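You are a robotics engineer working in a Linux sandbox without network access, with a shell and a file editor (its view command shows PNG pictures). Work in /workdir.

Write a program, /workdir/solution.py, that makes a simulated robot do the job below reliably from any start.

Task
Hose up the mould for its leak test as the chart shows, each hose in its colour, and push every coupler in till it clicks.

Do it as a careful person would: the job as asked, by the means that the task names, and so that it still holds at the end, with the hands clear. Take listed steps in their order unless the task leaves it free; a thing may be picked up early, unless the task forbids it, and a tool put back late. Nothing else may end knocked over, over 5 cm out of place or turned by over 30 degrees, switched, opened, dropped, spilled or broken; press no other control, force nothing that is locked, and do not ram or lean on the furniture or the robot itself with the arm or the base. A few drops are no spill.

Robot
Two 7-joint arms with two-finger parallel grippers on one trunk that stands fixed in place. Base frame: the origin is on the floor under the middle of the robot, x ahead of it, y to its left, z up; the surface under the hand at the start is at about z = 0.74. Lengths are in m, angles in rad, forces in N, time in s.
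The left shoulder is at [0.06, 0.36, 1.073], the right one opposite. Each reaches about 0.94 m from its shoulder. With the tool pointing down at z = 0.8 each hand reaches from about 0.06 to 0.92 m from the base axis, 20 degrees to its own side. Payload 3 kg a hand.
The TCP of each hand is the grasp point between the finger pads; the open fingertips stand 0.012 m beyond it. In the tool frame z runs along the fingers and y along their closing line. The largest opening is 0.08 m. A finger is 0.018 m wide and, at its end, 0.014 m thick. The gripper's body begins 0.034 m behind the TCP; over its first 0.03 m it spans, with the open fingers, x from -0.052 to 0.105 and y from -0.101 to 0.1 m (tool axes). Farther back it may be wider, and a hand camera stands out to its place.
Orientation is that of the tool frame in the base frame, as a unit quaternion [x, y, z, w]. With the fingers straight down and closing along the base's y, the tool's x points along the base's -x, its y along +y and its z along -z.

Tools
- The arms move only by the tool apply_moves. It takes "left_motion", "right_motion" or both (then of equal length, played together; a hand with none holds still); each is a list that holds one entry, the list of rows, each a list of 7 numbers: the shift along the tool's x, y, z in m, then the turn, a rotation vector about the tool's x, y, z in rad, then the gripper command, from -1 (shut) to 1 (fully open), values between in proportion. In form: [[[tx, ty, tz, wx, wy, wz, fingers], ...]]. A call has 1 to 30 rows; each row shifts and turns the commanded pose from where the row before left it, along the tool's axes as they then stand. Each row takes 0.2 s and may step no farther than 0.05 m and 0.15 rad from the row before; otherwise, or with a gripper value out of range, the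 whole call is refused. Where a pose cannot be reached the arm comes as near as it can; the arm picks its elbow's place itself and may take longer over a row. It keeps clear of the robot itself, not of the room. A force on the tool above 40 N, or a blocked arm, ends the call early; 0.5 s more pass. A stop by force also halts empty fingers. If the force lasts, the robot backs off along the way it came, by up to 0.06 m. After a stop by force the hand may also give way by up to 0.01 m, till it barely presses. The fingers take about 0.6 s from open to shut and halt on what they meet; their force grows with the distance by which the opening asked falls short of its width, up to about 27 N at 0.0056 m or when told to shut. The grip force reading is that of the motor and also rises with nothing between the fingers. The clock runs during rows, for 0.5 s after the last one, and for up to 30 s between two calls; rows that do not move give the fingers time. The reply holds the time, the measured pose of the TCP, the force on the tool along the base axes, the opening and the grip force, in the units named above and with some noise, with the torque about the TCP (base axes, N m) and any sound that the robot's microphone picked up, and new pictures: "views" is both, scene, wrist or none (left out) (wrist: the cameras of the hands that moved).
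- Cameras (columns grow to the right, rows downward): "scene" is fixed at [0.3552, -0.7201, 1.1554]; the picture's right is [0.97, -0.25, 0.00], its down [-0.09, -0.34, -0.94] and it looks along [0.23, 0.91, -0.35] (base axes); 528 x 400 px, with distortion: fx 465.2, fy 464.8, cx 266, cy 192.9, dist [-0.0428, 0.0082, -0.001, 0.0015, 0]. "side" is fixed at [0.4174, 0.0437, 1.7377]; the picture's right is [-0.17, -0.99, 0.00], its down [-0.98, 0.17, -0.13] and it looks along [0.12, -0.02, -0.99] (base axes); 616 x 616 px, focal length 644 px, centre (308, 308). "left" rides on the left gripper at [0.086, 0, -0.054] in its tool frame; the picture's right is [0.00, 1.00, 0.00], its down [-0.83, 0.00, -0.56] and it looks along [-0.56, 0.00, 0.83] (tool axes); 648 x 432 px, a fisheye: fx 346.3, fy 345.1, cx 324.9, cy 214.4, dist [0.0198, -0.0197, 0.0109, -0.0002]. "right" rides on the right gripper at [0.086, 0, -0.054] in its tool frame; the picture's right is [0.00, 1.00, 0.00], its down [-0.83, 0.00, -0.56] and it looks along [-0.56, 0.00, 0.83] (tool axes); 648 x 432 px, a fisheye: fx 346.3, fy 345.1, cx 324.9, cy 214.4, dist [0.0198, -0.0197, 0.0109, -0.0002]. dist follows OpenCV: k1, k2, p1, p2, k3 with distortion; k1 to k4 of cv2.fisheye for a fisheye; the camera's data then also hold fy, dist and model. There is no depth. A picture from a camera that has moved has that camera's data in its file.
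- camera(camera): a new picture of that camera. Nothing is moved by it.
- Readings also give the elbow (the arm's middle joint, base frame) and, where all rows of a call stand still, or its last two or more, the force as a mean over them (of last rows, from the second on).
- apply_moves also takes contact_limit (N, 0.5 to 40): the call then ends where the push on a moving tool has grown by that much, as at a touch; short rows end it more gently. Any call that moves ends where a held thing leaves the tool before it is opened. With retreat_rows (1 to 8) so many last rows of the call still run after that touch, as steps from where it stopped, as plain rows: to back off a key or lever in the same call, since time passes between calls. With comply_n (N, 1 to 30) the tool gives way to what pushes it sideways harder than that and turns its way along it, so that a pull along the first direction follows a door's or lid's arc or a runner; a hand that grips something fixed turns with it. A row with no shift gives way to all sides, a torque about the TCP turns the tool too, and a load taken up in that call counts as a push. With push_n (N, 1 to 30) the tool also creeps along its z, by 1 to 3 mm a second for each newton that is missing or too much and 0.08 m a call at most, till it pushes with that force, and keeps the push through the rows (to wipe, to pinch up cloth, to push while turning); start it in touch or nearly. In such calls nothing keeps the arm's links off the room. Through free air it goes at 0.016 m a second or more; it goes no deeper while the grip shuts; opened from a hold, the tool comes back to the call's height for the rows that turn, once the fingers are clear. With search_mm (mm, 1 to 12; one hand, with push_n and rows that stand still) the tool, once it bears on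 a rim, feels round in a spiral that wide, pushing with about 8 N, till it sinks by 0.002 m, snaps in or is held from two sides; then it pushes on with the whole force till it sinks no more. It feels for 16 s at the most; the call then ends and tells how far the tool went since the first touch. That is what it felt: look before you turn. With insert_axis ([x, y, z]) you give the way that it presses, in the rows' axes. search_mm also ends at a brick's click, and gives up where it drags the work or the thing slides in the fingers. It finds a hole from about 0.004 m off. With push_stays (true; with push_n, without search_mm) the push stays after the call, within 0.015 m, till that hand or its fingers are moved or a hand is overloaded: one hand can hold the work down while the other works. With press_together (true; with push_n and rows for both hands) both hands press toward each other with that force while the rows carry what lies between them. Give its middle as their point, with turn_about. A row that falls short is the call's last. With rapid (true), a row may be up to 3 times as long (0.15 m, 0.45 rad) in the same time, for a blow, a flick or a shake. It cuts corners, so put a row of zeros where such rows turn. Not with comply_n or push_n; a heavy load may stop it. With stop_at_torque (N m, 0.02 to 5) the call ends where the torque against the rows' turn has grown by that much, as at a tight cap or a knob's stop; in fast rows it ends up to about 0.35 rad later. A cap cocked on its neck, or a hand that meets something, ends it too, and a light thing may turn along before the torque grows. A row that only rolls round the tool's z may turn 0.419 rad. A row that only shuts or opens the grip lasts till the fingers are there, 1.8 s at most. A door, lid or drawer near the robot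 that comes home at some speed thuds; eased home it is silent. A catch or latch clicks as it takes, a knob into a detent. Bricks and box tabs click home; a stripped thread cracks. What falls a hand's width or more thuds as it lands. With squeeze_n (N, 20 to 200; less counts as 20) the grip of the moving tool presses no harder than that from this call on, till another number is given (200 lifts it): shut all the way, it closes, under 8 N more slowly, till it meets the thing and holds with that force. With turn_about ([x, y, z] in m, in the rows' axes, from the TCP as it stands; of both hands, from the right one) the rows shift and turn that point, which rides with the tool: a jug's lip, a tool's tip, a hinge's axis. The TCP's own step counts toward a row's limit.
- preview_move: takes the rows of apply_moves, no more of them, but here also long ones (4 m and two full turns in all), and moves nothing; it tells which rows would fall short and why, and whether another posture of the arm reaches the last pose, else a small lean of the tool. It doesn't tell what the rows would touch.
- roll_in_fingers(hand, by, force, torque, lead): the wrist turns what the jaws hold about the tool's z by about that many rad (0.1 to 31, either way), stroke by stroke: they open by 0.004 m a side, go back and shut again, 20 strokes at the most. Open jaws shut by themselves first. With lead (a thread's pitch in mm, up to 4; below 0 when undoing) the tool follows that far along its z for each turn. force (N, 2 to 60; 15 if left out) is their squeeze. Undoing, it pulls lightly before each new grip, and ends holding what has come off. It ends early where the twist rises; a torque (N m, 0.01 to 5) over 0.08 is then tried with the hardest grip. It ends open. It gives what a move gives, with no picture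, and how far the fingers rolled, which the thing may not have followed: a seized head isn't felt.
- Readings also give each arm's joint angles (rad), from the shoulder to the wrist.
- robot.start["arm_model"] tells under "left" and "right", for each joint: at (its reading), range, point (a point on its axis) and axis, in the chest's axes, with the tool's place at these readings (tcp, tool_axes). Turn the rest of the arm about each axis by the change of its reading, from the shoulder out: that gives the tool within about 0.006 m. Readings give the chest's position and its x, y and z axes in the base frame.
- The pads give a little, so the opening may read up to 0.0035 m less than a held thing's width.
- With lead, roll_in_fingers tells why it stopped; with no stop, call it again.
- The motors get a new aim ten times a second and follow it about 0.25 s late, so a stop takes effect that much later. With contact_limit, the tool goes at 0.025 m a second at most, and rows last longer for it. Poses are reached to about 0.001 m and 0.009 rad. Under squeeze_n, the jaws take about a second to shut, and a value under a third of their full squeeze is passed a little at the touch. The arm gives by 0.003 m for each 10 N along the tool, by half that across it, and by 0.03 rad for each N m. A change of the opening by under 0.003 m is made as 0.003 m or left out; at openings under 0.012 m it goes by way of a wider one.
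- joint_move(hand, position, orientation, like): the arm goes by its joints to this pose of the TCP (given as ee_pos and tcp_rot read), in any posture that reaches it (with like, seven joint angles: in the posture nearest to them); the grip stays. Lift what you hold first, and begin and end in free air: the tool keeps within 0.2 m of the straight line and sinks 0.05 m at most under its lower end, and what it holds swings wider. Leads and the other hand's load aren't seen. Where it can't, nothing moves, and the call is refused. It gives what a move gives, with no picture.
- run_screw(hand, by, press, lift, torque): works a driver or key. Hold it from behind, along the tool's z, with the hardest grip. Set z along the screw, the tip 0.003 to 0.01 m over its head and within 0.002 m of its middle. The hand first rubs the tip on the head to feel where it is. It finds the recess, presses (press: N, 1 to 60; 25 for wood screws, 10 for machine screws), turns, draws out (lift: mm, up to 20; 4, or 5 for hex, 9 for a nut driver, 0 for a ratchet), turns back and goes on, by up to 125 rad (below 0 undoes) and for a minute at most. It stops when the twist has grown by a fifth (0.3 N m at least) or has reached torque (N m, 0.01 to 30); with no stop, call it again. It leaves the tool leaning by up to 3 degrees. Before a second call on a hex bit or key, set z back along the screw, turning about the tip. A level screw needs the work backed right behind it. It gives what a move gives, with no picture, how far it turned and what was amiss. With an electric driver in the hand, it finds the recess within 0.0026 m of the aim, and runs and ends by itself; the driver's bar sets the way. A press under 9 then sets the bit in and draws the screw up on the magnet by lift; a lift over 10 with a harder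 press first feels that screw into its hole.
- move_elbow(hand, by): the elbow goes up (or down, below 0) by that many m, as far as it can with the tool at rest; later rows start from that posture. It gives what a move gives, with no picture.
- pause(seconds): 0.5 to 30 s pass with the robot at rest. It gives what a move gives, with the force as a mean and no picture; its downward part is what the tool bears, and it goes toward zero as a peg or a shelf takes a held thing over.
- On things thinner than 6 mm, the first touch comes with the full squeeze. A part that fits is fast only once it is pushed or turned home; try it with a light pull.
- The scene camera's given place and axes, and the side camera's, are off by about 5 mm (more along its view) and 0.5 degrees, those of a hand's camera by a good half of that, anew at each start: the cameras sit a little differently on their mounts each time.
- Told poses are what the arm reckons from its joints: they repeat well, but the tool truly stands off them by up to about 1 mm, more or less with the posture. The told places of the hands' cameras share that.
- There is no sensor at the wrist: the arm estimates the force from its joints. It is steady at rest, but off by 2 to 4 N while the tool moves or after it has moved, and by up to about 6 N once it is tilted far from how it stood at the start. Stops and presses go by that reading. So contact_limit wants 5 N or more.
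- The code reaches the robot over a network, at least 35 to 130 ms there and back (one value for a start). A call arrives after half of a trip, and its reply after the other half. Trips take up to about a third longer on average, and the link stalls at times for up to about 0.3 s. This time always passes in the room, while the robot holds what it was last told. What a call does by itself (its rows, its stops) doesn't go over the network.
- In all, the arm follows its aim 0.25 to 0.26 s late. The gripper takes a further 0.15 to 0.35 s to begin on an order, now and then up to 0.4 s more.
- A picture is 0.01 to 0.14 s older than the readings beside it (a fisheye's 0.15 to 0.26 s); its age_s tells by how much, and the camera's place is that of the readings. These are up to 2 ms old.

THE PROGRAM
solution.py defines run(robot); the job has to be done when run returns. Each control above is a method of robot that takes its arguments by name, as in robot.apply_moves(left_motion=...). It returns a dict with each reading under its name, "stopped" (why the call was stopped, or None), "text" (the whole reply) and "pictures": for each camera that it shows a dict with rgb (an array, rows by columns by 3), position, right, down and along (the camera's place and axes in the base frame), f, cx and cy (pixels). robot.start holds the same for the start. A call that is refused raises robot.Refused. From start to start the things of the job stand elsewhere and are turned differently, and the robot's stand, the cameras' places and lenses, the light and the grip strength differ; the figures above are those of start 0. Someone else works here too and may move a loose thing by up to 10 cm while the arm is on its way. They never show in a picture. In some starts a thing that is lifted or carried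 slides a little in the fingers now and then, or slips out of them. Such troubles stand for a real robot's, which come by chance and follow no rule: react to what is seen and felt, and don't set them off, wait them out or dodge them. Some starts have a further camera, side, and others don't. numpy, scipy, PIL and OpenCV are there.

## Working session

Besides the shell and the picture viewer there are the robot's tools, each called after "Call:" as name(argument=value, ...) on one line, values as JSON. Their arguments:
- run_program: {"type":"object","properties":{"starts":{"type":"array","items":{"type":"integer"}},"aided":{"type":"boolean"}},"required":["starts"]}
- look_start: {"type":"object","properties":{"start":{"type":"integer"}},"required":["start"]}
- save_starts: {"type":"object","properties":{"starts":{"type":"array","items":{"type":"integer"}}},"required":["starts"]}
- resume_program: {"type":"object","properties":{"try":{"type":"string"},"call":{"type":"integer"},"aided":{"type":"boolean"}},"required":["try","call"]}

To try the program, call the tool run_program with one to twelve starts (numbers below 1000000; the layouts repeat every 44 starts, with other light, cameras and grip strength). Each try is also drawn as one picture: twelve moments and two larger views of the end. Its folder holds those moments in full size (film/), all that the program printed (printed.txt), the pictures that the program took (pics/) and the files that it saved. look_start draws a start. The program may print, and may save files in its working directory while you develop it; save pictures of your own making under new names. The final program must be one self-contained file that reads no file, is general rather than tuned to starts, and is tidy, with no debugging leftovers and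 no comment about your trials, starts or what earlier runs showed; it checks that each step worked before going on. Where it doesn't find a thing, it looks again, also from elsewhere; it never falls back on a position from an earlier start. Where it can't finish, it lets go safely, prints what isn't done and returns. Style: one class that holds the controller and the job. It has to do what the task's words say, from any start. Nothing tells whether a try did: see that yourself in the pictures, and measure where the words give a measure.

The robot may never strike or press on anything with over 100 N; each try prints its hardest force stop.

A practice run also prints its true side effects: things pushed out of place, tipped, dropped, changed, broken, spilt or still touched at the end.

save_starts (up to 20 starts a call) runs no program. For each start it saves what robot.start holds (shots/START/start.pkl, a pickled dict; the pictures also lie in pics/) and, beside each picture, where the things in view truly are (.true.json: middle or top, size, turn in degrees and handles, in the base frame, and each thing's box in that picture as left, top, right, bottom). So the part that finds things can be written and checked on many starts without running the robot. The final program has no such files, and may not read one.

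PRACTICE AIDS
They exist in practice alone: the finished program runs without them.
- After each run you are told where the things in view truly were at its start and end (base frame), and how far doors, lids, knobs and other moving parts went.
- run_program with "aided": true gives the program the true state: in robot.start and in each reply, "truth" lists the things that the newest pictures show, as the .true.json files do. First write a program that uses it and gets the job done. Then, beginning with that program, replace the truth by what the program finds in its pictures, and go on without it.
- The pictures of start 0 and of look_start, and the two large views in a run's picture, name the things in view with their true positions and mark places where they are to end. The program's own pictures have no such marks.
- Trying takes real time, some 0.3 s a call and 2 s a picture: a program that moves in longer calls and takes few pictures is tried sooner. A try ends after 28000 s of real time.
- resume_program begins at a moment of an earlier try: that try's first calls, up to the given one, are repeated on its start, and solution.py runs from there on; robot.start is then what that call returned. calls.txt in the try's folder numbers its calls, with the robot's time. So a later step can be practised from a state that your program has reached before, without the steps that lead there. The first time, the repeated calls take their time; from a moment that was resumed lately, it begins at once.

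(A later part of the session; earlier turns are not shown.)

```bash
cd /workdir && sed -n 790,1133p solution.py
```

```text
        shift = (found.middle - coupler.middle) @ turn(coupler.yaw * Z)
        return found.score > 0.3 and abs(shift[0]) < 0.007 and abs(shift[1]) < 0.003

    def note_snag(self, grasp):
        """Marks where the fingertips came down in vain, so that the next grasp is another."""
        tips = [grasp.place + 0.01 * grasp.tool[:, 2] + side * (grasp.opening / 2 + 0.012) * grasp.tool[:, 1]
                for side in (-1, 1)]
        self.snags.append(np.array([[*tip, 0.0, 0.0, 1.0] for tip in tips]))

    def holds(self, hand):
        """Whether the shut fingers have something between them."""
        return self.width(hand) > 0.003

    def let_go(self, hand, opening=0.026):
        """Opens the fingers and draws them straight out."""
        self.aim[hand] = self.base_pose(hand)
        self.set_fingers(hand, opening)
        place, tool = self.pose(hand)
        self.free_move(hand, [(place - 0.07 * tool[:, 2], tool)], step=0.02)

    @staticmethod
    def level(grasp):
        """The tool's axes that point the held coupler at the faces, and the way from the tool to its tip."""
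        pitch = grasp.coupler.pose[4] if grasp.behind < -SLEEVE_REAR else 0.0
        tilt = np.arccos(-grasp.tool[2, 2])
        tool = tool_axes(0.0, tilt - pitch)
        rise = (grasp.tool @ grasp.tip)[2] - (grasp.behind + TIP) * np.sin(pitch)
        return tool, np.array([grasp.behind + TIP + rise * np.sin(pitch), 0.0, rise])

    def swing(self, grasp, y, height):
        """Lifts the held end till the other one hangs below it, and lays that one down again beside y."""
        tool, place = self.level(grasp)[0], self.pose(grasp.hand)[0]
        short = grasp.behind - ON_SLEEVE[0]
        ahead = -0.085 + 0.065 * ramp(height, 0.15, 0.3) - 0.5 * short
        back, height = min(place[0] - 0.02, -0.07 - short), height - 0.6 * short
        way = self.way_out(grasp, 0.04) if np.linalg.norm(place - grasp.place) < 0.01 else []
        way += [(np.array([back, place[1], height]), grasp.tool), (np.array([ahead, y, height]), tool),
                (np.array([-0.095 - short, y, 0.13]), tool), (np.array([-0.075 - short, y, CARRY_HEIGHT]), tool)]
        return not self.move(grasp.hand, way, step=0.018)["stopped"] and self.holds(grasp.hand)

    def put_down(self, grasp, x, y, aside=0.0):
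        """Sets the held end on the table, its coupler's middle at x and y, from that far aside, and lets go."""
        hand, (tool, _), x = grasp.hand, self.level(grasp), x - grasp.behind
        if self.holds(hand):
            place = self.pose(hand)[0]
            self.free_move(hand, [(np.array([min(place[0], -0.055), place[1], max(place[2], CARRY_HEIGHT)]), tool),
                                  (np.array([x, y + aside, CARRY_HEIGHT]), tool)], step=0.018)
            self.move(hand, [(np.array([x, y, GRASP_HEIGHT + 0.0005]), tool)], step=0.01, contact_limit=10)
        self.let_go(hand)

    def insert(self, grasp, port):
        """Brings the held coupler before a port and pushes it in; true if it clicked."""
        hand, (tool, tip) = grasp.hand, self.level(grasp)
        front = np.array([-0.008, PORTS[port], PORT_HEIGHT]) - tip
        place = self.pose(hand)[0]
        way = [(np.array([min(place[0], front[0] - 0.007), place[1], CARRY_HEIGHT]), tool),
               (np.array([front[0] - 0.007, front[1], CARRY_HEIGHT]), tool), (front - 0.003 * X, tool)]
        if self.move(hand, way, step=0.014, rest=2)["stopped"] or not self.holds(hand):
            return False
        self.free_move(hand, [(front, tool), (front + 0.018 * X, tool)], step=0.005, contact_limit=7)
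        if self.push_home(grasp, port, front[2]):
            return True
        place, turned = self.pose(hand)
        self.free_move(hand, [(np.array([front[0], *place[1:]]), turned), (front - 0.003 * X, tool)], step=0.008)
        return False

    def depth(self, grasp):
        """How far the held coupler's tip is past the faces."""
        return self.pose(grasp.hand)[0][0] + grasp.behind + TIP

    def push_home(self, grasp, port, height):
        """Feels for the bore if need be, then pushes and rocks the held coupler; true if it clicked.

        With a level coupler the tool would meet the bore at that height; a miss shows the coupler's pitch.
        """
        hand, still, leaning = grasp.hand, [[0.0] * 6], np.zeros(2)
        if self.holds(hand) and self.depth(grasp) < 0.005:
            self.send(hand, still * 5, push_n=23, search_mm=7, insert_axis=self.pose(hand)[1][0].tolist())
        dip = (self.pose(hand)[0][2] - height) / (grasp.behind + TIP)
        for lean in [leaning, *(ROCKING + [np.clip(dip, -0.25, 0.25), 0.0])]:
            if "snap" in self.heard or not self.holds(hand) or not 0.004 < self.depth(grasp) < 0.021:
                break
            (pitch, yaw), leaning = lean - leaning, lean
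            place, tool = self.pose(hand)
            spin = np.array([0.0, -pitch, yaw]) @ tool
            pivot = (np.array([0.005, PORTS[port], PORT_HEIGHT]) - place) @ tool
            self.send(hand, [[0.0, 0.0, 0.0, *(spin / 3)]] * 3 + still * 3, push_n=23,
                      insert_axis=tool[0].tolist(), turn_about=pivot.tolist())
        place, tool = self.pose(hand)
        if self.force(hand)[0] < -8:
            self.move(hand, [(place + 0.00012 * self.force(hand)[0] * X, tool)])
        if "snap" in self.heard:
            self.clicked.add(port)
        return "snap" in self.heard

    def plug(self, grasp, port, hose, first):
        """Takes a coupler to a port of its hose; with the first end, the other is laid down to wait."""
        hand, coupler = grasp.hand, grasp.coupler
        if not self.take(grasp):
            return
        if first:
            ready = self.swing(grasp, hose.wait - np.sign(hose.wait - PORTS[port]) * HANGING_GAP, hose.lift)
        else:
            ready = not self.move(hand, self.way_out(grasp, 0.055), step=0.014)["stopped"]
        if ready and self.insert(grasp, port):
            self.let_go(hand)
        elif first and self.holds(hand):
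            self.swing(grasp, hose.spot, HANGING_HEIGHT)
            self.put_down(grasp, -0.09, hose.spot)
        else:
            self.put_down(grasp, min(coupler.middle[0], -0.06), coupler.middle[1])

    def lay_out(self, grasp, y):
        """Takes a hose by one end, lifts it clear of the others and lays it down with that end at y."""
        if self.take(grasp):
            place, tool = self.pose(grasp.hand)
            if grasp.coupler.port:
                self.move(grasp.hand, [(place - 0.03 * X, tool)], step=0.005)
                self.clicked.discard(grasp.coupler.port)
            # Held by its leg a hose rolls in the fingers, and its other end hangs straight down, not beside it.
            aside = -self.handedness(grasp.coupler) * HANGING_GAP if grasp.behind > -REAR else 0.0
            self.swing(grasp, y + aside, HANGING_HEIGHT)
            self.put_down(grasp, -0.09, y, aside)

    def drag(self, grasp, shift):
        """Draws a hose over the table by that shift."""
        if self.take(grasp):
            lifted = grasp.place + 0.012 * Z
            self.move(grasp.hand, [(lifted, grasp.tool)], step=0.006)
            self.move(grasp.hand, [(lifted + shift, grasp.tool), (lifted + shift - 0.008 * Z, grasp.tool)],
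                      step=0.01, contact_limit=9)
            self.let_go(grasp.hand, 0.02)

    def press(self, grasp):
        """Pushes a coupler home that already sits in its port."""
        if self.take(grasp):
            self.push_home(grasp, grasp.coupler.port, grasp.place[2])
            if self.depth(grasp) > SEATED + TIP - 0.002:
                self.clicked.add(grasp.coupler.port)
            self.let_go(grasp.hand)

    def withdraw(self):
        """Lowers whatever a hand still holds till it rests, lets go of it and parks both hands."""
        for hand in HANDS:
            if self.opening[hand] == 0.0:
                place, tool = self.pose(hand)
                place[0] = min(place[0], -0.06)
                self.free_move(hand, [(place, tool), (np.append(place[:2], GRASP_HEIGHT), tool)],
                               step=0.01, contact_limit=12)
                self.let_go(hand)
            self.park(hand)

    # ------------------------------------------------------------------ the job

    @staticmethod
    def handedness(coupler):
        """1 for the left end of a hose's bend, -1 for the right end."""
        steps = np.diff(coupler.course[::2, :2], axis=0)
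        ways = np.unwrap(np.arctan2(steps[:, 1], steps[:, 0]))
        return 1.0 if ways[-1] > ways[0] else -1.0

    def is_tidy(self, coupler, lane, scene):
        """Whether a loose hose lies in its lane, untwisted, across no other and pointing at the faces."""
        if coupler.mate is None:
            return False
        own = cKDTree(np.r_[self.beads(coupler), self.beads(coupler.mate)][:, :2])
        if any(own.query(self.beads(other)[:, :2])[0].min() < 0.003 for other in self.loose_others(coupler, scene)):
            return False
        across = np.r_[coupler.course[:, 1], coupler.middle[1], coupler.mate.middle[1]]
        gap = self.handedness(coupler) * (coupler.middle - coupler.mate.middle) @ heading(coupler.yaw + np.pi / 2)
        return (lane[0] < across.min() and across.max() < lane[1] and gap > 0.02
                and max(abs(coupler.yaw), abs(coupler.mate.yaw)) < 0.8)

    def loose_hoses(self, scene, waiting):
        """For each hose of the chart that is still waiting, the ends of a loose hose, the first end first."""
        found = {}
        for colour in COLOURS:
            ends = [c for c in scene if c.colour == colour and not c.port and not (c.mate and c.mate.port)]
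            hoses = [[c, c.mate] for c in ends if c.mate and c.middle[1] < c.mate.middle[1]]
            wanted = [hose for hose in waiting if hose.colour == colour]
            single = [c for c in ends if not c.mate]
            if len(hoses) < len(wanted) and len(single) in (1, 2):
                hoses.append(single)
            hoses.sort(key=lambda pair: np.mean([c.middle[1] for c in pair]))
            if len(hoses) == 1:
                wanted.sort(key=lambda hose: abs(hose.spot - hoses[0][0].middle[1]))
            elif len(wanted) == 1:
                hoses.sort(key=lambda pair: abs(wanted[0].spot - pair[0].middle[1]))
            for hose, pair in zip(wanted, hoses):
                side = np.sign(hose.wait - PORTS[hose.first])
                found[hose.first] = sorted(pair, key=lambda c: side * (self.handedness(c) if c.mate else c.middle[1]))
        return found

    def attempt(self, kind, hose, limit):
        """Counts an attempt unless that many have been made."""
        self.tries[kind, hose.first] += 1
        return self.tries[kind, hose.first] <= limit

    @staticmethod
    def spots(hose):
        """Where the first and the second end of a hose belong while it lies in its lane."""
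        return hose.spot, hose.spot + np.sign(hose.wait - PORTS[hose.first]) * HANGING_GAP

    def tidy(self, hose, ends, scene):
        """Lays a loose hose out in its lane, or first moves one that is in the way; false if no part is free."""
        goals = self.spots(hose)
        grasp = self.plan_lift(ends, goals, scene, upper_leg=self.tries["tidy", hose.first] != 2)
        other = grasp and self.in_the_way(grasp, goals, scene)
        if other:
            clearing = self.plan_lift(sorted((other, other.mate), key=self.handedness),
                                      self.free_place(other, goals, scene), scene)
            if clearing and clearing.burden < max(SAFE_BURDEN, grasp.burden - 0.3) and self.attempt("clear", hose, 3):
                self.lay_out(clearing, clearing.goal)
                return True
        if not grasp or not self.attempt("tidy", hose, 7):
            return False
        self.lay_out(grasp, grasp.goal)
        return True

    def pull_free(self, hose, end, shift, scene):
        """Draws an end that can't be grasped by its hose, by about that shift; false if no part of it is free."""
        grasp = self.plan_grasp(self.hand_for(end.middle[1] + shift[1] / 2), end, scene, ON_HOSE, either_way=True)
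        if grasp.cost > CLEAR_GRASP + 1 or not self.attempt("drag", hose, 6):
            return False
        shift = unit(shift) * np.clip(1.2 * np.linalg.norm(shift), 0.035, 0.08)
        to_edges = np.minimum(TABLE_CORNER - self.beads(end, 0.75)[:, :2].min(0), 0.0)
        self.drag(grasp, np.append(np.clip(shift, to_edges, [-0.04, 0.3] - grasp.place[:2]), 0.0))
        return True

    def unplug(self, hose, plugged, scene):
        """Pulls a coupler out of its port and lays its hose out again; false if it can't be grasped."""
        grasp = self.plan_grasp(self.hand_for((plugged.middle[1] + hose.spot) / 2), plugged, scene)
        if grasp.cost == np.inf or not self.attempt("unplug", hose, 2):
            return False
        self.lay_out(grasp, self.spots(hose)[plugged.port == hose.second])
        return True

    def finish_hose(self, hose, plugged, port, scene):
        """Works on a hose that is in at one end; false if nothing can be done with what was seen."""
        single = [c for c in scene if c.colour == hose.colour and not c.port and not c.mate]
        end = plugged.mate or (single[0] if len(single) == 1 else None)
        if end is None:
            return False
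        if not end.port:
            grasp = self.plan_grasp(self.hand_for((end.middle[1] + PORTS[port]) / 2), end, scene, port=port)
            if grasp.cost < CLEAR_GRASP and self.attempt("second", hose, 10):
                self.plug(grasp, port, hose, first=False)
                return True
            if self.tries["drag", hose.first] < 2 * (1 + self.tries["unplug", hose.first]):
                if self.pull_free(hose, end, [-0.07, hose.wait] - end.middle[:2], scene):
                    return True
        return self.unplug(hose, plugged, scene)

    def start_hose(self, waiting, scene):
        """Clears the lanes, then plugs the next hose in at one end; false if nothing can be done."""
        loose = self.loose_hoses(scene, waiting)
        untidy = [hose for hose in waiting[::-1]
                  if hose.first in loose and not self.is_tidy(loose[hose.first][0], hose.lane, scene)]
        untidy.sort(key=lambda hose: self.tries["tidy", hose.first])
        if any(self.tries["tidy", hose.first] < 3 and self.tidy(hose, loose[hose.first], scene) for hose in untidy):
            return True
        hose = waiting[0]
        if hose.first not in loose:
            return False
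        end = loose[hose.first][0]
        grasp = self.plan_grasp(self.hand_for((end.middle[1] + PORTS[hose.first]) / 2), end, scene, port=hose.first)
        if grasp.cost < CLEAR_GRASP and self.attempt("first", hose, 10):
            self.plug(grasp, hose.first, hose, first=True)
            return True
        to_lane = [-0.18, np.mean(self.spots(hose))] - self.beads(end, 1.0)[:, :2].mean(0)
        return self.tidy(hose, loose[hose.first], scene) or self.pull_free(hose, end, to_lane, scene)

    def is_home(self, coupler):
        """Whether a coupler in a port was heard to click and is seen to sit all the way in."""
        return coupler.port in self.clicked and coupler.middle[0] > SEATED - 0.003

    @staticmethod
    def in_ports(hose, scene):
        """The couplers in the ports of a hose of the chart, the one in its first port first."""
        return [coupler for name in (hose.first, hose.second) for coupler in scene if coupler.port == name]

    def is_done(self, hose, scene):
        """Whether both ports of a hose hold a coupler of its colour, home, and no trace leads elsewhere."""
        ends = self.in_ports(hose, scene)
        return len(ends) == 2 and all(
            end.colour == hose.colour and self.is_home(end) and (end.mate is None or end.mate is other)
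            for end, other in zip(ends, ends[::-1]))

    def step(self, scene, hoses, looks):
        """Does the next thing for these unfinished hoses, after that many looks; false if nothing can be done."""
        waiting = []
        for hose in hoses:
            ends = self.in_ports(hose, scene)
            for end in ends:
                if not self.is_home(end):
                    grasp = self.plan_grasp(self.hand_for(end.middle[1]), end, scene)
                    if grasp.cost < np.inf and self.attempt("press", hose, 4):
                        self.press(grasp)
                        return True
            if len(ends) == 2:
                return looks > 2 and self.unplug(hose, ends[1], scene)
            if len(ends) == 1:
                return self.finish_hose(hose, ends[0], hose.second if ends[0].port == hose.first else hose.first, scene)
            waiting.append(hose)
        return self.start_hose(waiting, scene)

    def work(self):
        """Looks and acts in turn till the job is seen to be done or nothing more can be done."""
        looks, given_up = 0, []
        for _ in range(100):
            scene = self.survey(looks)
            looks += 1
            undone = [hose for hose in CHART if not self.is_done(hose, scene)]
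            if len(undone) < len(self.undone):
                given_up = []
            self.undone, hoses = undone, [hose for hose in undone if hose not in given_up]
            if not hoses:
                break
            snags = len(self.snags)
            if self.step(scene, hoses, looks):
                looks = 0
            elif looks == 4:
                looks, given_up = 0, given_up + hoses[:1]
            if len(self.snags) == snags:
                self.snags = []
            self.withdraw()

    def run(self):
        """Does the job and prints what is left undone."""
        try:
            if self.find_rig():
                self.work()
            else:
                print("The mould's ports were not found.")
        except self.robot.Refused as refusal:
            print(f"The robot refused a move: {refusal}")
        self.withdraw()
        for hose in self.undone:
            print(f"Not done: the {hose.colour} hose from {hose.first} to {hose.second}.")


def run(robot):
    """Hoses up the mould."""
    HoseJob(robot).run()
```

Call:
run_program(starts=[50061,50062,50063,50064,50065,50066,50067,50068,50069,50070,50071])

```text
start 50061: the program ran to its end; ended at 778 s after 321 calls; force stops 0; side effects: none; picture: runs/042_start50061/film.png
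truly, at the start (base frame, m): blue hose middle [0.492, -0.175, 0.754]; blue coupler middle [0.598, -0.156, 0.749], turned 108.0 degrees; blue coupler middle [0.598, -0.179, 0.749], turned 80.0 degrees; blue hose middle [0.493, -0.049, 0.744]; blue coupler middle [0.564, 0.043, 0.748], turned -50.0 degrees; blue coupler middle [0.606, -0.026, 0.748], turned -65.0 degrees; red hose middle [0.492, 0.108, 0.744]; red coupler middle [0.603, 0.111, 0.748], turned -99.0 degrees; red coupler middle [0.597, 0.07, 0.748], turned -99.0 degrees; red hose middle [0.477, -0.198, 0.744]; red coupler middle [0.587, -0.214, 0.748], turned -109.0 degrees; red coupler middle [0.573, -0.253, 0.748], turned -109.0 degrees; black hose middle [0.511, -0.312, 0.744]; black coupler middle [0.61, -0.322, 0.748], turned -108.0 degrees; black coupler middle [0.597, -0.362, 0.748], turned -108.0 degrees; guide bush middle [0.62, 0.28, 0.753], turned -90.0 degrees
truly, at the end (base frame, m): blue hose middle [0.571, -0.162, 0.775]; blue coupler middle [0.678, -0.215, 0.781], turned 90.0 degrees; blue coupler middle [0.678, -0.11, 0.782], turned 90.0 degrees; blue hose middle [0.574, 0.041, 0.767]; blue coupler middle [0.678, 0.11, 0.782], turned -89.0 degrees; blue coupler middle [0.678, -0.029, 0.782], turned -91.0 degrees; red hose middle [0.571, -0.015, 0.771]; red coupler middle [0.678, 0.04, 0.782], turned -90.0 degrees; red coupler middle [0.678, -0.07, 0.782], turned -90.0 degrees; red hose middle [0.579, -0.243, 0.771]; red coupler middle [0.678, -0.15, 0.782], turned -89.0 degrees; red coupler middle [0.678, -0.334, 0.782], turned -91.0 degrees; black hose middle [0.582, -0.273, 0.768]; black coupler middle [0.678, -0.255, 0.782], turned -90.0 degrees; black coupler middle [0.678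, -0.295, 0.782], turned -90.0 degrees; mould leaflet middle [0.844, 0.475, 0.873], turned -90.0 degrees

start 50062: the program ran to its end; ended at 892 s after 378 calls; force stops 0; side effects: none; picture: runs/042_start50062/film.png
truly, at the start (base frame, m): blue hose middle [0.514, -0.055, 0.744]; blue coupler middle [0.62, -0.019, 0.748], turned -82.0 degrees; blue coupler middle [0.625, -0.061, 0.748], turned -82.0 degrees; blue hose middle [0.57, 0.037, 0.744]; blue coupler middle [0.663, 0.099, 0.748], turned -67.0 degrees; blue coupler middle [0.679, 0.06, 0.748], turned -67.0 degrees; red hose middle [0.532, 0.152, 0.744]; red coupler middle [0.632, 0.2, 0.748], turned -75.0 degrees; red coupler middle [0.643, 0.159, 0.748], turned -75.0 degrees; red hose middle [0.565, -0.209, 0.746]; red coupler middle [0.66, -0.151, 0.748], turned -69.0 degrees; red coupler middle [0.67, -0.179, 0.748], turned -63.0 degrees; black hose middle [0.511, -0.246, 0.745]; black coupler middle [0.609, -0.23, 0.749], turned -94.0 degrees; black coupler middle [0.609, -0.272, 0.748], turned -93.0 degrees; return spring middle [0.605, 0.335, 0.75], turned -90.0 degrees
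truly, at the end (base frame, m): blue hose middle [0.621, -0.115, 0.771]; blue coupler middle [0.728, -0.06, 0.782], turned -90.0 degrees; blue coupler middle [0.728, -0.165, 0.782], turned -90.0 degrees; blue hose middle [0.624, 0.09, 0.767]; blue coupler middle [0.728, 0.16, 0.782], turned -89.0 degrees; blue coupler middle [0.728, 0.021, 0.782], turned -91.0 degrees; red hose middle [0.621, 0.035, 0.77]; red coupler middle [0.728, 0.09, 0.782], turned -90.0 degrees; red coupler middle [0.728, -0.02, 0.782], turned -90.0 degrees; red hose middle [0.629, -0.192, 0.771]; red coupler middle [0.728, -0.1, 0.782], turned -89.0 degrees; red coupler middle [0.728, -0.284, 0.782], turned -91.0 degrees; black hose middle [0.632, -0.223, 0.768]; black coupler middle [0.728, -0.205, 0.782], turned -90.0 degrees; black coupler middle [0.728, -0.245, 0.782], turned -90.0 degrees; guide bush middle [0.67, 0.39, 0.753], turned -90.0 degrees

start 50063: the program ran to its end; ended at 792 s after 325 calls; force stops 0; side effects: none; picture: runs/042_start50063/film.png
truly, at the start (base frame, m): blue hose middle [0.443, 0.083, 0.744]; blue coupler middle [0.547, 0.123, 0.748], turned -79.0 degrees; blue coupler middle [0.553, 0.083, 0.748], turned -79.0 degrees; blue hose middle [0.461, 0.173, 0.744]; blue coupler middle [0.565, 0.209, 0.748], turned -83.0 degrees; blue coupler middle [0.573, 0.168, 0.748], turned -82.0 degrees; red hose middle [0.402, 0.327, 0.744]; red coupler middle [0.513, 0.322, 0.748], turned -103.0 degrees; red coupler middle [0.503, 0.281, 0.748], turned -103.0 degrees; red hose middle [0.392, 0.013, 0.744]; red coupler middle [0.496, 0.048, 0.748], turned -81.0 degrees; red coupler middle [0.501, 0.023, 0.748], turned -74.0 degrees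; black hose middle [0.48, -0.065, 0.744]; black coupler middle [0.576, -0.093, 0.748], turned -119.0 degrees; black coupler middle [0.555, -0.13, 0.748], turned -118.0 degrees; guide bush middle [0.57, 0.48, 0.753], turned -90.0 degrees
truly, at the end (base frame, m): blue hose middle [0.521, 0.037, 0.77]; blue coupler middle [0.628, 0.09, 0.782], turned -90.0 degrees; blue coupler middle [0.628, -0.015, 0.782], turned -90.0 degrees; blue hose middle [0.524, 0.24, 0.767]; blue coupler middle [0.627, 0.31, 0.782], turned -89.0 degrees; blue coupler middle [0.628, 0.17, 0.782], turned -90.0 degrees; red hose middle [0.521, 0.185, 0.769]; red coupler middle [0.627, 0.24, 0.782], turned -90.0 degrees; red coupler middle [0.627, 0.13, 0.781], turned -90.0 degrees; red hose middle [0.528, -0.043, 0.77]; red coupler middle [0.628, 0.05, 0.782], turned -89.0 degrees; red coupler middle [0.628, -0.134, 0.782], turned -91.0 degrees; black hose middle [0.532, -0.073, 0.767]; black coupler middle [0.628, -0.055, 0.782], turned -90.0 degrees; black coupler middle [0.628, -0.095, 0.782], turned -90.0 degrees; knurled nut middle [0.638, 0.475, 0.748], turned 90.0 degrees

start 50064: the program ran to its end; ended at 902 s after 377 calls; force stops 0; side effects: none; picture: runs/042_start50064/film.png
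truly, at the start (base frame, m): blue hose middle [0.565, -0.2, 0.754]; blue coupler middle [0.657, -0.143, 0.749], turned 130.0 degrees; blue coupler middle [0.665, -0.165, 0.748], turned 101.0 degrees; blue hose middle [0.552, -0.073, 0.744]; blue coupler middle [0.634, 0.003, 0.748], turned -57.0 degrees; blue coupler middle [0.654, -0.03, 0.748], turned -56.0 degrees; red hose middle [0.567, 0.131, 0.744]; red coupler middle [0.674, 0.16, 0.748], turned -85.0 degrees; red coupler middle [0.677, 0.119, 0.748], turned -85.0 degrees; red hose middle [0.567, -0.209, 0.744]; red coupler middle [0.675, -0.185, 0.748], turned -88.0 degrees; red coupler middle [0.677, -0.227, 0.748], turned -88.0 degrees; black hose middle [0.51, -0.27, 0.744]; black coupler middle [0.61, -0.272, 0.748], turned -103.0 degrees; black coupler middle [0.6, -0.313, 0.748], turned -103.0 degrees; locating ring middle [0.525, 0.28, 0.745], turned -90.0 degrees
truly, at the end (base frame, m): blue hose middle [0.621, -0.16, 0.792]; blue coupler middle [0.728, -0.215, 0.782], turned 90.0 degrees; blue coupler middle [0.728, -0.11, 0.782], turned 90.0 degrees; blue hose middle [0.624, 0.04, 0.768]; blue coupler middle [0.728, 0.11, 0.782], turned -89.0 degrees; blue coupler middle [0.728, -0.029, 0.782], turned -90.0 degrees; red hose middle [0.621, -0.015, 0.77]; red coupler middle [0.728, 0.04, 0.782], turned -90.0 degrees; red coupler middle [0.728, -0.07, 0.782], turned -90.0 degrees; red hose middle [0.629, -0.242, 0.769]; red coupler middle [0.728, -0.15, 0.782], turned -89.0 degrees; red coupler middle [0.728, -0.334, 0.782], turned -92.0 degrees; black hose middle [0.633, -0.274, 0.764]; black coupler middle [0.728, -0.255, 0.782], turned -90.0 degrees; black coupler middle [0.728, -0.295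, 0.782], turned -90.0 degrees; sprue bush middle [0.598, 0.445, 0.759], turned -90.0 degrees

start 50065: the program ran to its end; ended at 772 s after 325 calls; force stops 0; side effects: none; picture: runs/042_start50065/film.png
truly, at the start (base frame, m): blue hose middle [0.47, -0.034, 0.744]; blue coupler middle [0.569, 0.019, 0.748], turned -73.0 degrees; blue coupler middle [0.581, -0.021, 0.748], turned -73.0 degrees; blue hose middle [0.489, 0.074, 0.744]; blue coupler middle [0.594, 0.111, 0.748], turned -81.0 degrees; blue coupler middle [0.6, 0.07, 0.748], turned -81.0 degrees; red hose middle [0.465, 0.249, 0.744]; red coupler middle [0.573, 0.223, 0.748], turned -115.0 degrees; red coupler middle [0.555, 0.184, 0.748], turned -115.0 degrees; red hose middle [0.458, -0.13, 0.744]; red coupler middle [0.56, -0.084, 0.748], turned -77.0 degrees; red coupler middle [0.569, -0.125, 0.748], turned -77.0 degrees; black hose middle [0.525, -0.193, 0.744]; black coupler middle [0.625, -0.19, 0.748], turned -101.0 degrees; black coupler middle [0.617, -0.232, 0.748], turned -101.0 degrees; locating ring middle [0.475, 0.38, 0.745], turned -90.0 degrees
truly, at the end (base frame, m): blue hose middle [0.571, -0.064, 0.771]; blue coupler middle [0.678, -0.01, 0.782], turned -90.0 degrees; blue coupler middle [0.678, -0.115, 0.782], turned -90.0 degrees; blue hose middle [0.573, 0.14, 0.767]; blue coupler middle [0.677, 0.21, 0.782], turned -89.0 degrees; blue coupler middle [0.678, 0.07, 0.782], turned -90.0 degrees; red hose middle [0.571, 0.085, 0.769]; red coupler middle [0.678, 0.14, 0.782], turned -90.0 degrees; red coupler middle [0.678, 0.03, 0.782], turned -90.0 degrees; red hose middle [0.579, -0.142, 0.77]; red coupler middle [0.678, -0.05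, 0.782], turned -89.0 degrees; red coupler middle [0.678, -0.234, 0.782], turned -91.0 degrees; black hose middle [0.582, -0.174, 0.767]; black coupler middle [0.678, -0.155, 0.782], turned -90.0 degrees; black coupler middle [0.678, -0.195, 0.782], turned -90.0 degrees; guide bush middle [0.62, 0.44, 0.753], turned -90.0 degrees

start 50066: the program ran to its end; ended at 727 s after 305 calls; force stops 0; side effects: none; picture: runs/042_start50066/film.png
truly, at the start (base frame, m): blue hose middle [0.55, -0.043, 0.744]; blue coupler middle [0.66, -0.062, 0.748], turned -111.0 degrees; blue coupler middle [0.645, -0.102, 0.748], turned -111.0 degrees; blue hose middle [0.546, 0.034, 0.744]; blue coupler middle [0.656, 0.051, 0.748], turned -92.0 degrees; blue coupler middle [0.654, 0.009, 0.748], turned -92.0 degrees; red hose middle [0.554, 0.113, 0.744]; red coupler middle [0.664, 0.131, 0.748], turned -92.0 degrees; red coupler middle [0.663, 0.089, 0.748], turned -91.0 degrees; red hose middle [0.511, -0.225, 0.748]; red coupler middle [0.613, -0.181, 0.748], turned -78.0 degrees; red coupler middle [0.623, -0.222, 0.748], turned -77.0 degrees; black hose middle [0.502, -0.261, 0.747]; black coupler middle [0.595, -0.293, 0.749], turned -120.0 degrees; black coupler middle [0.58, -0.321, 0.748], turned -116.0 degrees; locating ring middle [0.525, 0.28, 0.745], turned -90.0 degrees
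truly, at the end (base frame, m): blue hose middle [0.621, -0.163, 0.77]; blue coupler middle [0.728, -0.11, 0.782], turned -90.0 degrees; blue coupler middle [0.728, -0.215, 0.782], turned -90.0 degrees; blue hose middle [0.624, 0.04, 0.767]; blue coupler middle [0.728, 0.11, 0.782], turned -89.0 degrees; blue coupler middle [0.728, -0.03, 0.782], turned -91.0 degrees; red hose middle [0.621, -0.015, 0.769]; red coupler middle [0.728, 0.04, 0.781], turned -90.0 degrees; red coupler middle [0.728, -0.07, 0.782], turned -90.0 degrees; red hose middle [0.628, -0.243, 0.77]; red coupler middle [0.728, -0.151, 0.782], turned -89.0 degrees; red coupler middle [0.728, -0.334, 0.782], turned -92.0 degrees; black hose middle [0.632, -0.274, 0.767]; black coupler middle [0.728, -0.255, 0.782], turned -90.0 degrees; black coupler middle [0.728, -0.295, 0.782], turned -90.0 degrees; sprue bush middle [0.598, 0.445, 0.759], turned -90.0 degrees

start 50067: the program ran to its end; ended at 834 s after 348 calls; force stops 0; side effects: none; picture: runs/042_start50067/film.png
truly, at the start (base frame, m): blue hose middle [0.645, -0.031, 0.747]; blue coupler middle [0.754, -0.047, 0.749], turned -109.0 degrees; blue coupler middle [0.746, -0.078, 0.748], turned -104.0 degrees; blue hose middle [0.623, 0.02, 0.747]; blue coupler middle [0.729, 0.054, 0.748], turned -82.0 degrees; blue coupler middle [0.734, 0.015, 0.748], turned -82.0 degrees; red hose middle [0.613, 0.119, 0.744]; red coupler middle [0.707, 0.179, 0.748], turned -68.0 degrees; red coupler middle [0.723, 0.14, 0.748], turned -68.0 degrees; red hose middle [0.622, -0.217, 0.749]; red coupler middle [0.708, -0.145, 0.748], turned -60.0 degrees; red coupler middle [0.726, -0.182, 0.748], turned -59.0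 degrees; black hose middle [0.576, -0.278, 0.746]; black coupler middle [0.674, -0.258, 0.749], turned -91.0 degrees; black coupler middle [0.674, -0.303, 0.748], turned -92.0 degrees; locating ring middle [0.575, 0.33, 0.745], turned -90.0 degrees
truly, at the end (base frame, m): blue hose middle [0.671, -0.112, 0.77]; blue coupler middle [0.778, -0.06, 0.782], turned -90.0 degrees; blue coupler middle [0.778, -0.164, 0.782], turned -91.0 degrees; blue hose middle [0.674, 0.09, 0.767]; blue coupler middle [0.778, 0.16, 0.782], turned -89.0 degrees; blue coupler middle [0.778, 0.021, 0.782], turned -91.0 degrees; red hose middle [0.671, 0.035, 0.769]; red coupler middle [0.778, 0.09, 0.782], turned -90.0 degrees; red coupler middle [0.778, -0.02, 0.782], turned -90.0 degrees; red hose middle [0.679, -0.193, 0.77]; red coupler middle [0.778, -0.1, 0.782], turned -89.0 degrees; red coupler middle [0.778, -0.284, 0.782], turned -91.0 degrees; black hose middle [0.682, -0.224, 0.767]; black coupler middle [0.778, -0.205, 0.782], turned -90.0 degrees; black coupler middle [0.778, -0.245, 0.782], turned -90.0 degrees; sprue bush middle [0.648, 0.495, 0.759], turned -90.0 degrees

start 50068: the program ran to its end; ended at 738 s after 307 calls; force stops 0; side effects: none; picture: runs/042_start50068/film.png
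truly, at the start (base frame, m): blue hose middle [0.455, -0.107, 0.744]; blue coupler middle [0.544, -0.039, 0.748], turned -64.0 degrees; blue coupler middle [0.562, -0.077, 0.748], turned -63.0 degrees; blue hose middle [0.48, 0.076, 0.744]; blue coupler middle [0.591, 0.091, 0.748], turned -93.0 degrees; blue coupler middle [0.589, 0.049, 0.748], turned -93.0 degrees; red hose middle [0.462, 0.154, 0.744]; red coupler middle [0.571, 0.177, 0.748], turned -89.0 degrees; red coupler middle [0.572, 0.135, 0.748], turned -89.0 degrees; red hose middle [0.427, -0.19, 0.744]; red coupler middle [0.535, -0.164, 0.748], turned -88.0 degrees; red coupler middle [0.537, -0.206, 0.748], turned -88.0 degrees; black hose middle [0.477, -0.287, 0.744]; black coupler middle [0.577, -0.285, 0.748], turned -101.0 degrees; black coupler middle [0.569, -0.326, 0.748], turned -101.0 degrees; guide bush middle [0.57, 0.33, 0.753], turned -90.0 degrees
truly, at the end (base frame, m): blue hose middle [0.521, -0.113, 0.771]; blue coupler middle [0.628, -0.06, 0.782], turned -90.0 degrees; blue coupler middle [0.628, -0.165, 0.782], turned -90.0 degrees; blue hose middle [0.524, 0.09, 0.766]; blue coupler middle [0.628, 0.16, 0.782], turned -89.0 degrees; blue coupler middle [0.628, 0.02, 0.782], turned -90.0 degrees; red hose middle [0.521, 0.034, 0.769]; red coupler middle [0.628, 0.09, 0.781], turned -89.0 degrees; red coupler middle [0.628, -0.02, 0.782], turned -90.0 degrees; red hose middle [0.529, -0.192, 0.77]; red coupler middle [0.628, -0.1, 0.782], turned -89.0 degrees; red coupler middle [0.628, -0.284, 0.782], turned -91.0 degrees; black hose middle [0.532, -0.223, 0.767]; black coupler middle [0.628, -0.205, 0.782], turned -90.0 degrees; black coupler middle [0.628, -0.245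, 0.782], turned -90.0 degrees; mould leaflet middle [0.793, 0.525, 0.873], turned -90.0 degrees

start 50069: the program ran to its end; ended at 858 s after 342 calls; force stops 0; side effects: none; picture: runs/042_start50069/film.png
truly, at the start (base frame, m): blue hose middle [0.434, 0.06, 0.749]; blue coupler middle [0.537, 0.018, 0.748], turned -124.0 degrees; blue coupler middle [0.509, -0.023, 0.748], turned -127.0 degrees; blue hose middle [0.401, 0.085, 0.745]; blue coupler middle [0.506, 0.121, 0.748], turned -82.0 degrees; blue coupler middle [0.51, 0.089, 0.749], turned -77.0 degrees; red hose middle [0.471, 0.207, 0.744]; red coupler middle [0.577, 0.239, 0.748], turned -84.0 degrees; red coupler middle [0.582, 0.197, 0.748], turned -84.0 degrees; red hose middle [0.476, -0.045, 0.744]; red coupler middle [0.584, -0.071, 0.748], turned -113.0 degrees; red coupler middle [0.567, -0.109, 0.748], turned -115.0 degrees; black hose middle [0.5, -0.287, 0.744]; black coupler middle [0.584, -0.233, 0.748], turned -70.0 degrees; black coupler middle [0.599, -0.273, 0.748], turned -69.0 degrees; guide bush middle [0.57, 0.38, 0.753], turned -90.0 degrees
truly, at the end (base frame, m): blue hose middle [0.521, -0.064, 0.77]; blue coupler middle [0.628, -0.01, 0.782], turned -90.0 degrees; blue coupler middle [0.628, -0.115, 0.782], turned -90.0 degrees; blue hose middle [0.524, 0.14, 0.767]; blue coupler middle [0.628, 0.21, 0.782], turned -89.0 degrees; blue coupler middle [0.628, 0.07, 0.782], turned -90.0 degrees; red hose middle [0.521, 0.085, 0.77]; red coupler middle [0.628, 0.14, 0.782], turned -90.0 degrees; red coupler middle [0.628, 0.03, 0.782], turned -90.0 degrees; red hose middle [0.529, -0.143, 0.77]; red coupler middle [0.628, -0.05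, 0.782], turned -89.0 degrees; red coupler middle [0.628, -0.235, 0.782], turned -91.0 degrees; black hose middle [0.532, -0.174, 0.767]; black coupler middle [0.628, -0.155, 0.782], turned -90.0 degrees; black coupler middle [0.628, -0.195, 0.782], turned -90.0 degrees; knurled nut middle [0.638, 0.44, 0.748], turned 90.0 degrees

start 50070: the program ran to its end; ended at 833 s after 345 calls; force stops 0; side effects: none; picture: runs/042_start50070/film.png
truly, at the start (base frame, m): blue hose middle [0.575, -0.157, 0.744]; blue coupler middle [0.666, -0.093, 0.748], turned -65.0 degrees; blue coupler middle [0.684, -0.131, 0.748], turned -65.0 degrees; blue hose middle [0.51, -0.028, 0.744]; blue coupler middle [0.607, 0.028, 0.748], turned -71.0 degrees; blue coupler middle [0.621, -0.012, 0.748], turned -71.0 degrees; red hose middle [0.548, 0.095, 0.744]; red coupler middle [0.656, 0.123, 0.748], turned -86.0 degrees; red coupler middle [0.658, 0.081, 0.748], turned -86.0 degrees; red hose middle [0.563, -0.261, 0.744]; red coupler middle [0.667, -0.221, 0.748], turned -81.0 degrees; red coupler middle [0.676, -0.271, 0.748], turned -84.0 degrees; black hose middle [0.503, -0.232, 0.75]; black coupler middle [0.563, -0.312, 0.749], turned -156.0 degrees; black coupler middle [0.528, -0.329, 0.749], turned -154.0 degrees; locating ring middle [0.525, 0.28, 0.745], turned -90.0 degrees
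truly, at the end (base frame, m): blue hose middle [0.62, -0.163, 0.77]; blue coupler middle [0.728, -0.11, 0.782], turned -90.0 degrees; blue coupler middle [0.727, -0.215, 0.782], turned -90.0 degrees; blue hose middle [0.624, 0.041, 0.767]; blue coupler middle [0.728, 0.11, 0.782], turned -89.0 degrees; blue coupler middle [0.728, -0.029, 0.782], turned -90.0 degrees; red hose middle [0.621, -0.015, 0.77]; red coupler middle [0.728, 0.04, 0.782], turned -90.0 degrees; red coupler middle [0.728, -0.07, 0.782], turned -90.0 degrees; red hose middle [0.629, -0.243, 0.77]; red coupler middle [0.728, -0.15, 0.782], turned -89.0 degrees; red coupler middle [0.728, -0.334, 0.782], turned -91.0 degrees; black hose middle [0.632, -0.274, 0.767]; black coupler middle [0.727, -0.255, 0.782], turned -90.0 degrees; black coupler middle [0.728, -0.295, 0.782], turned -90.0 degrees; sprue bush middle [0.598, 0.445, 0.759], turned -90.0 degrees

start 50071: the program ran to its end; ended at 864 s after 353 calls; force stops 0; side effects: none; picture: runs/042_start50071/film.png
truly, at the start (base frame, m): blue hose middle [0.416, 0.098, 0.744]; blue coupler middle [0.527, 0.087, 0.748], turned -108.0 degrees; blue coupler middle [0.516, 0.047, 0.748], turned -106.0 degrees; blue hose middle [0.436, 0.196, 0.744]; blue coupler middle [0.547, 0.202, 0.748], turned -98.0 degrees; blue coupler middle [0.541, 0.16, 0.748], turned -98.0 degrees; red hose middle [0.436, 0.282, 0.744]; red coupler middle [0.547, 0.287, 0.748], turned -98.0 degrees; red coupler middle [0.541, 0.245, 0.748], turned -98.0 degrees; red hose middle [0.482, 0.051, 0.746]; red coupler middle [0.591, 0.028, 0.748], turned -114.0 degrees; red coupler middle [0.572, -0.014, 0.748], turned -115.0 degrees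; black hose middle [0.406, -0.164, 0.744]; black coupler middle [0.503, -0.14, 0.748], turned -88.0 degrees; black coupler middle [0.504, -0.182, 0.748], turned -88.0 degrees; guide bush middle [0.57, 0.43, 0.753], turned -90.0 degrees
truly, at the end (base frame, m): blue hose middle [0.521, -0.012, 0.776]; blue coupler middle [0.628, -0.065, 0.782], turned 90.0 degrees; blue coupler middle [0.628, 0.04, 0.782], turned 90.0 degrees; blue hose middle [0.524, 0.19, 0.767]; blue coupler middle [0.628, 0.26, 0.782], turned -90.0 degrees; blue coupler middle [0.628, 0.12, 0.782], turned -90.0 degrees; red hose middle [0.521, 0.135, 0.769]; red coupler middle [0.628, 0.19, 0.781], turned -90.0 degrees; red coupler middle [0.628, 0.08, 0.782], turned -90.0 degrees; red hose middle [0.528, -0.093, 0.771]; red coupler middle [0.628, 0.0, 0.782], turned -89.0 degrees; red coupler middle [0.628, -0.184, 0.782], turned -91.0 degrees; black hose middle [0.532, -0.124, 0.768]; black coupler middle [0.628, -0.105, 0.782], turned -90.0 degrees; black coupler middle [0.628, -0.145, 0.782], turned -89.0 degrees; knurled nut middle [0.638, 0.425, 0.748], turned 90.0 degrees
```

```bash
cd /workdir && for d in runs/042_*; do echo "$d printed: $(wc -c < $d/printed.txt) bytes; snaps: $(grep -ci snap $d/calls.txt)"; done; head -5 runs/042_start50061/calls.txt
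```

```text
runs/042_start50061 printed: 0 bytes; snaps: 0
runs/042_start50062 printed: 0 bytes; snaps: 0
runs/042_start50063 printed: 0 bytes; snaps: 0
runs/042_start50064 printed: 0 bytes; snaps: 0
runs/042_start50065 printed: 0 bytes; snaps: 0
runs/042_start50066 printed: 0 bytes; snaps: 0
runs/042_start50067 printed: 0 bytes; snaps: 0
runs/042_start50068 printed: 0 bytes; snaps: 0
runs/042_start50069 printed: 0 bytes; snaps: 0
runs/042_start50070 printed: 0 bytes; snaps: 0
runs/042_start50071 printed: 0 bytes; snaps: 0
1 1.9 s apply_moves
2 3.9 s apply_moves
3 6.8 s apply_moves
4 8.6 s apply_moves
5 10.3 s apply_moves
```

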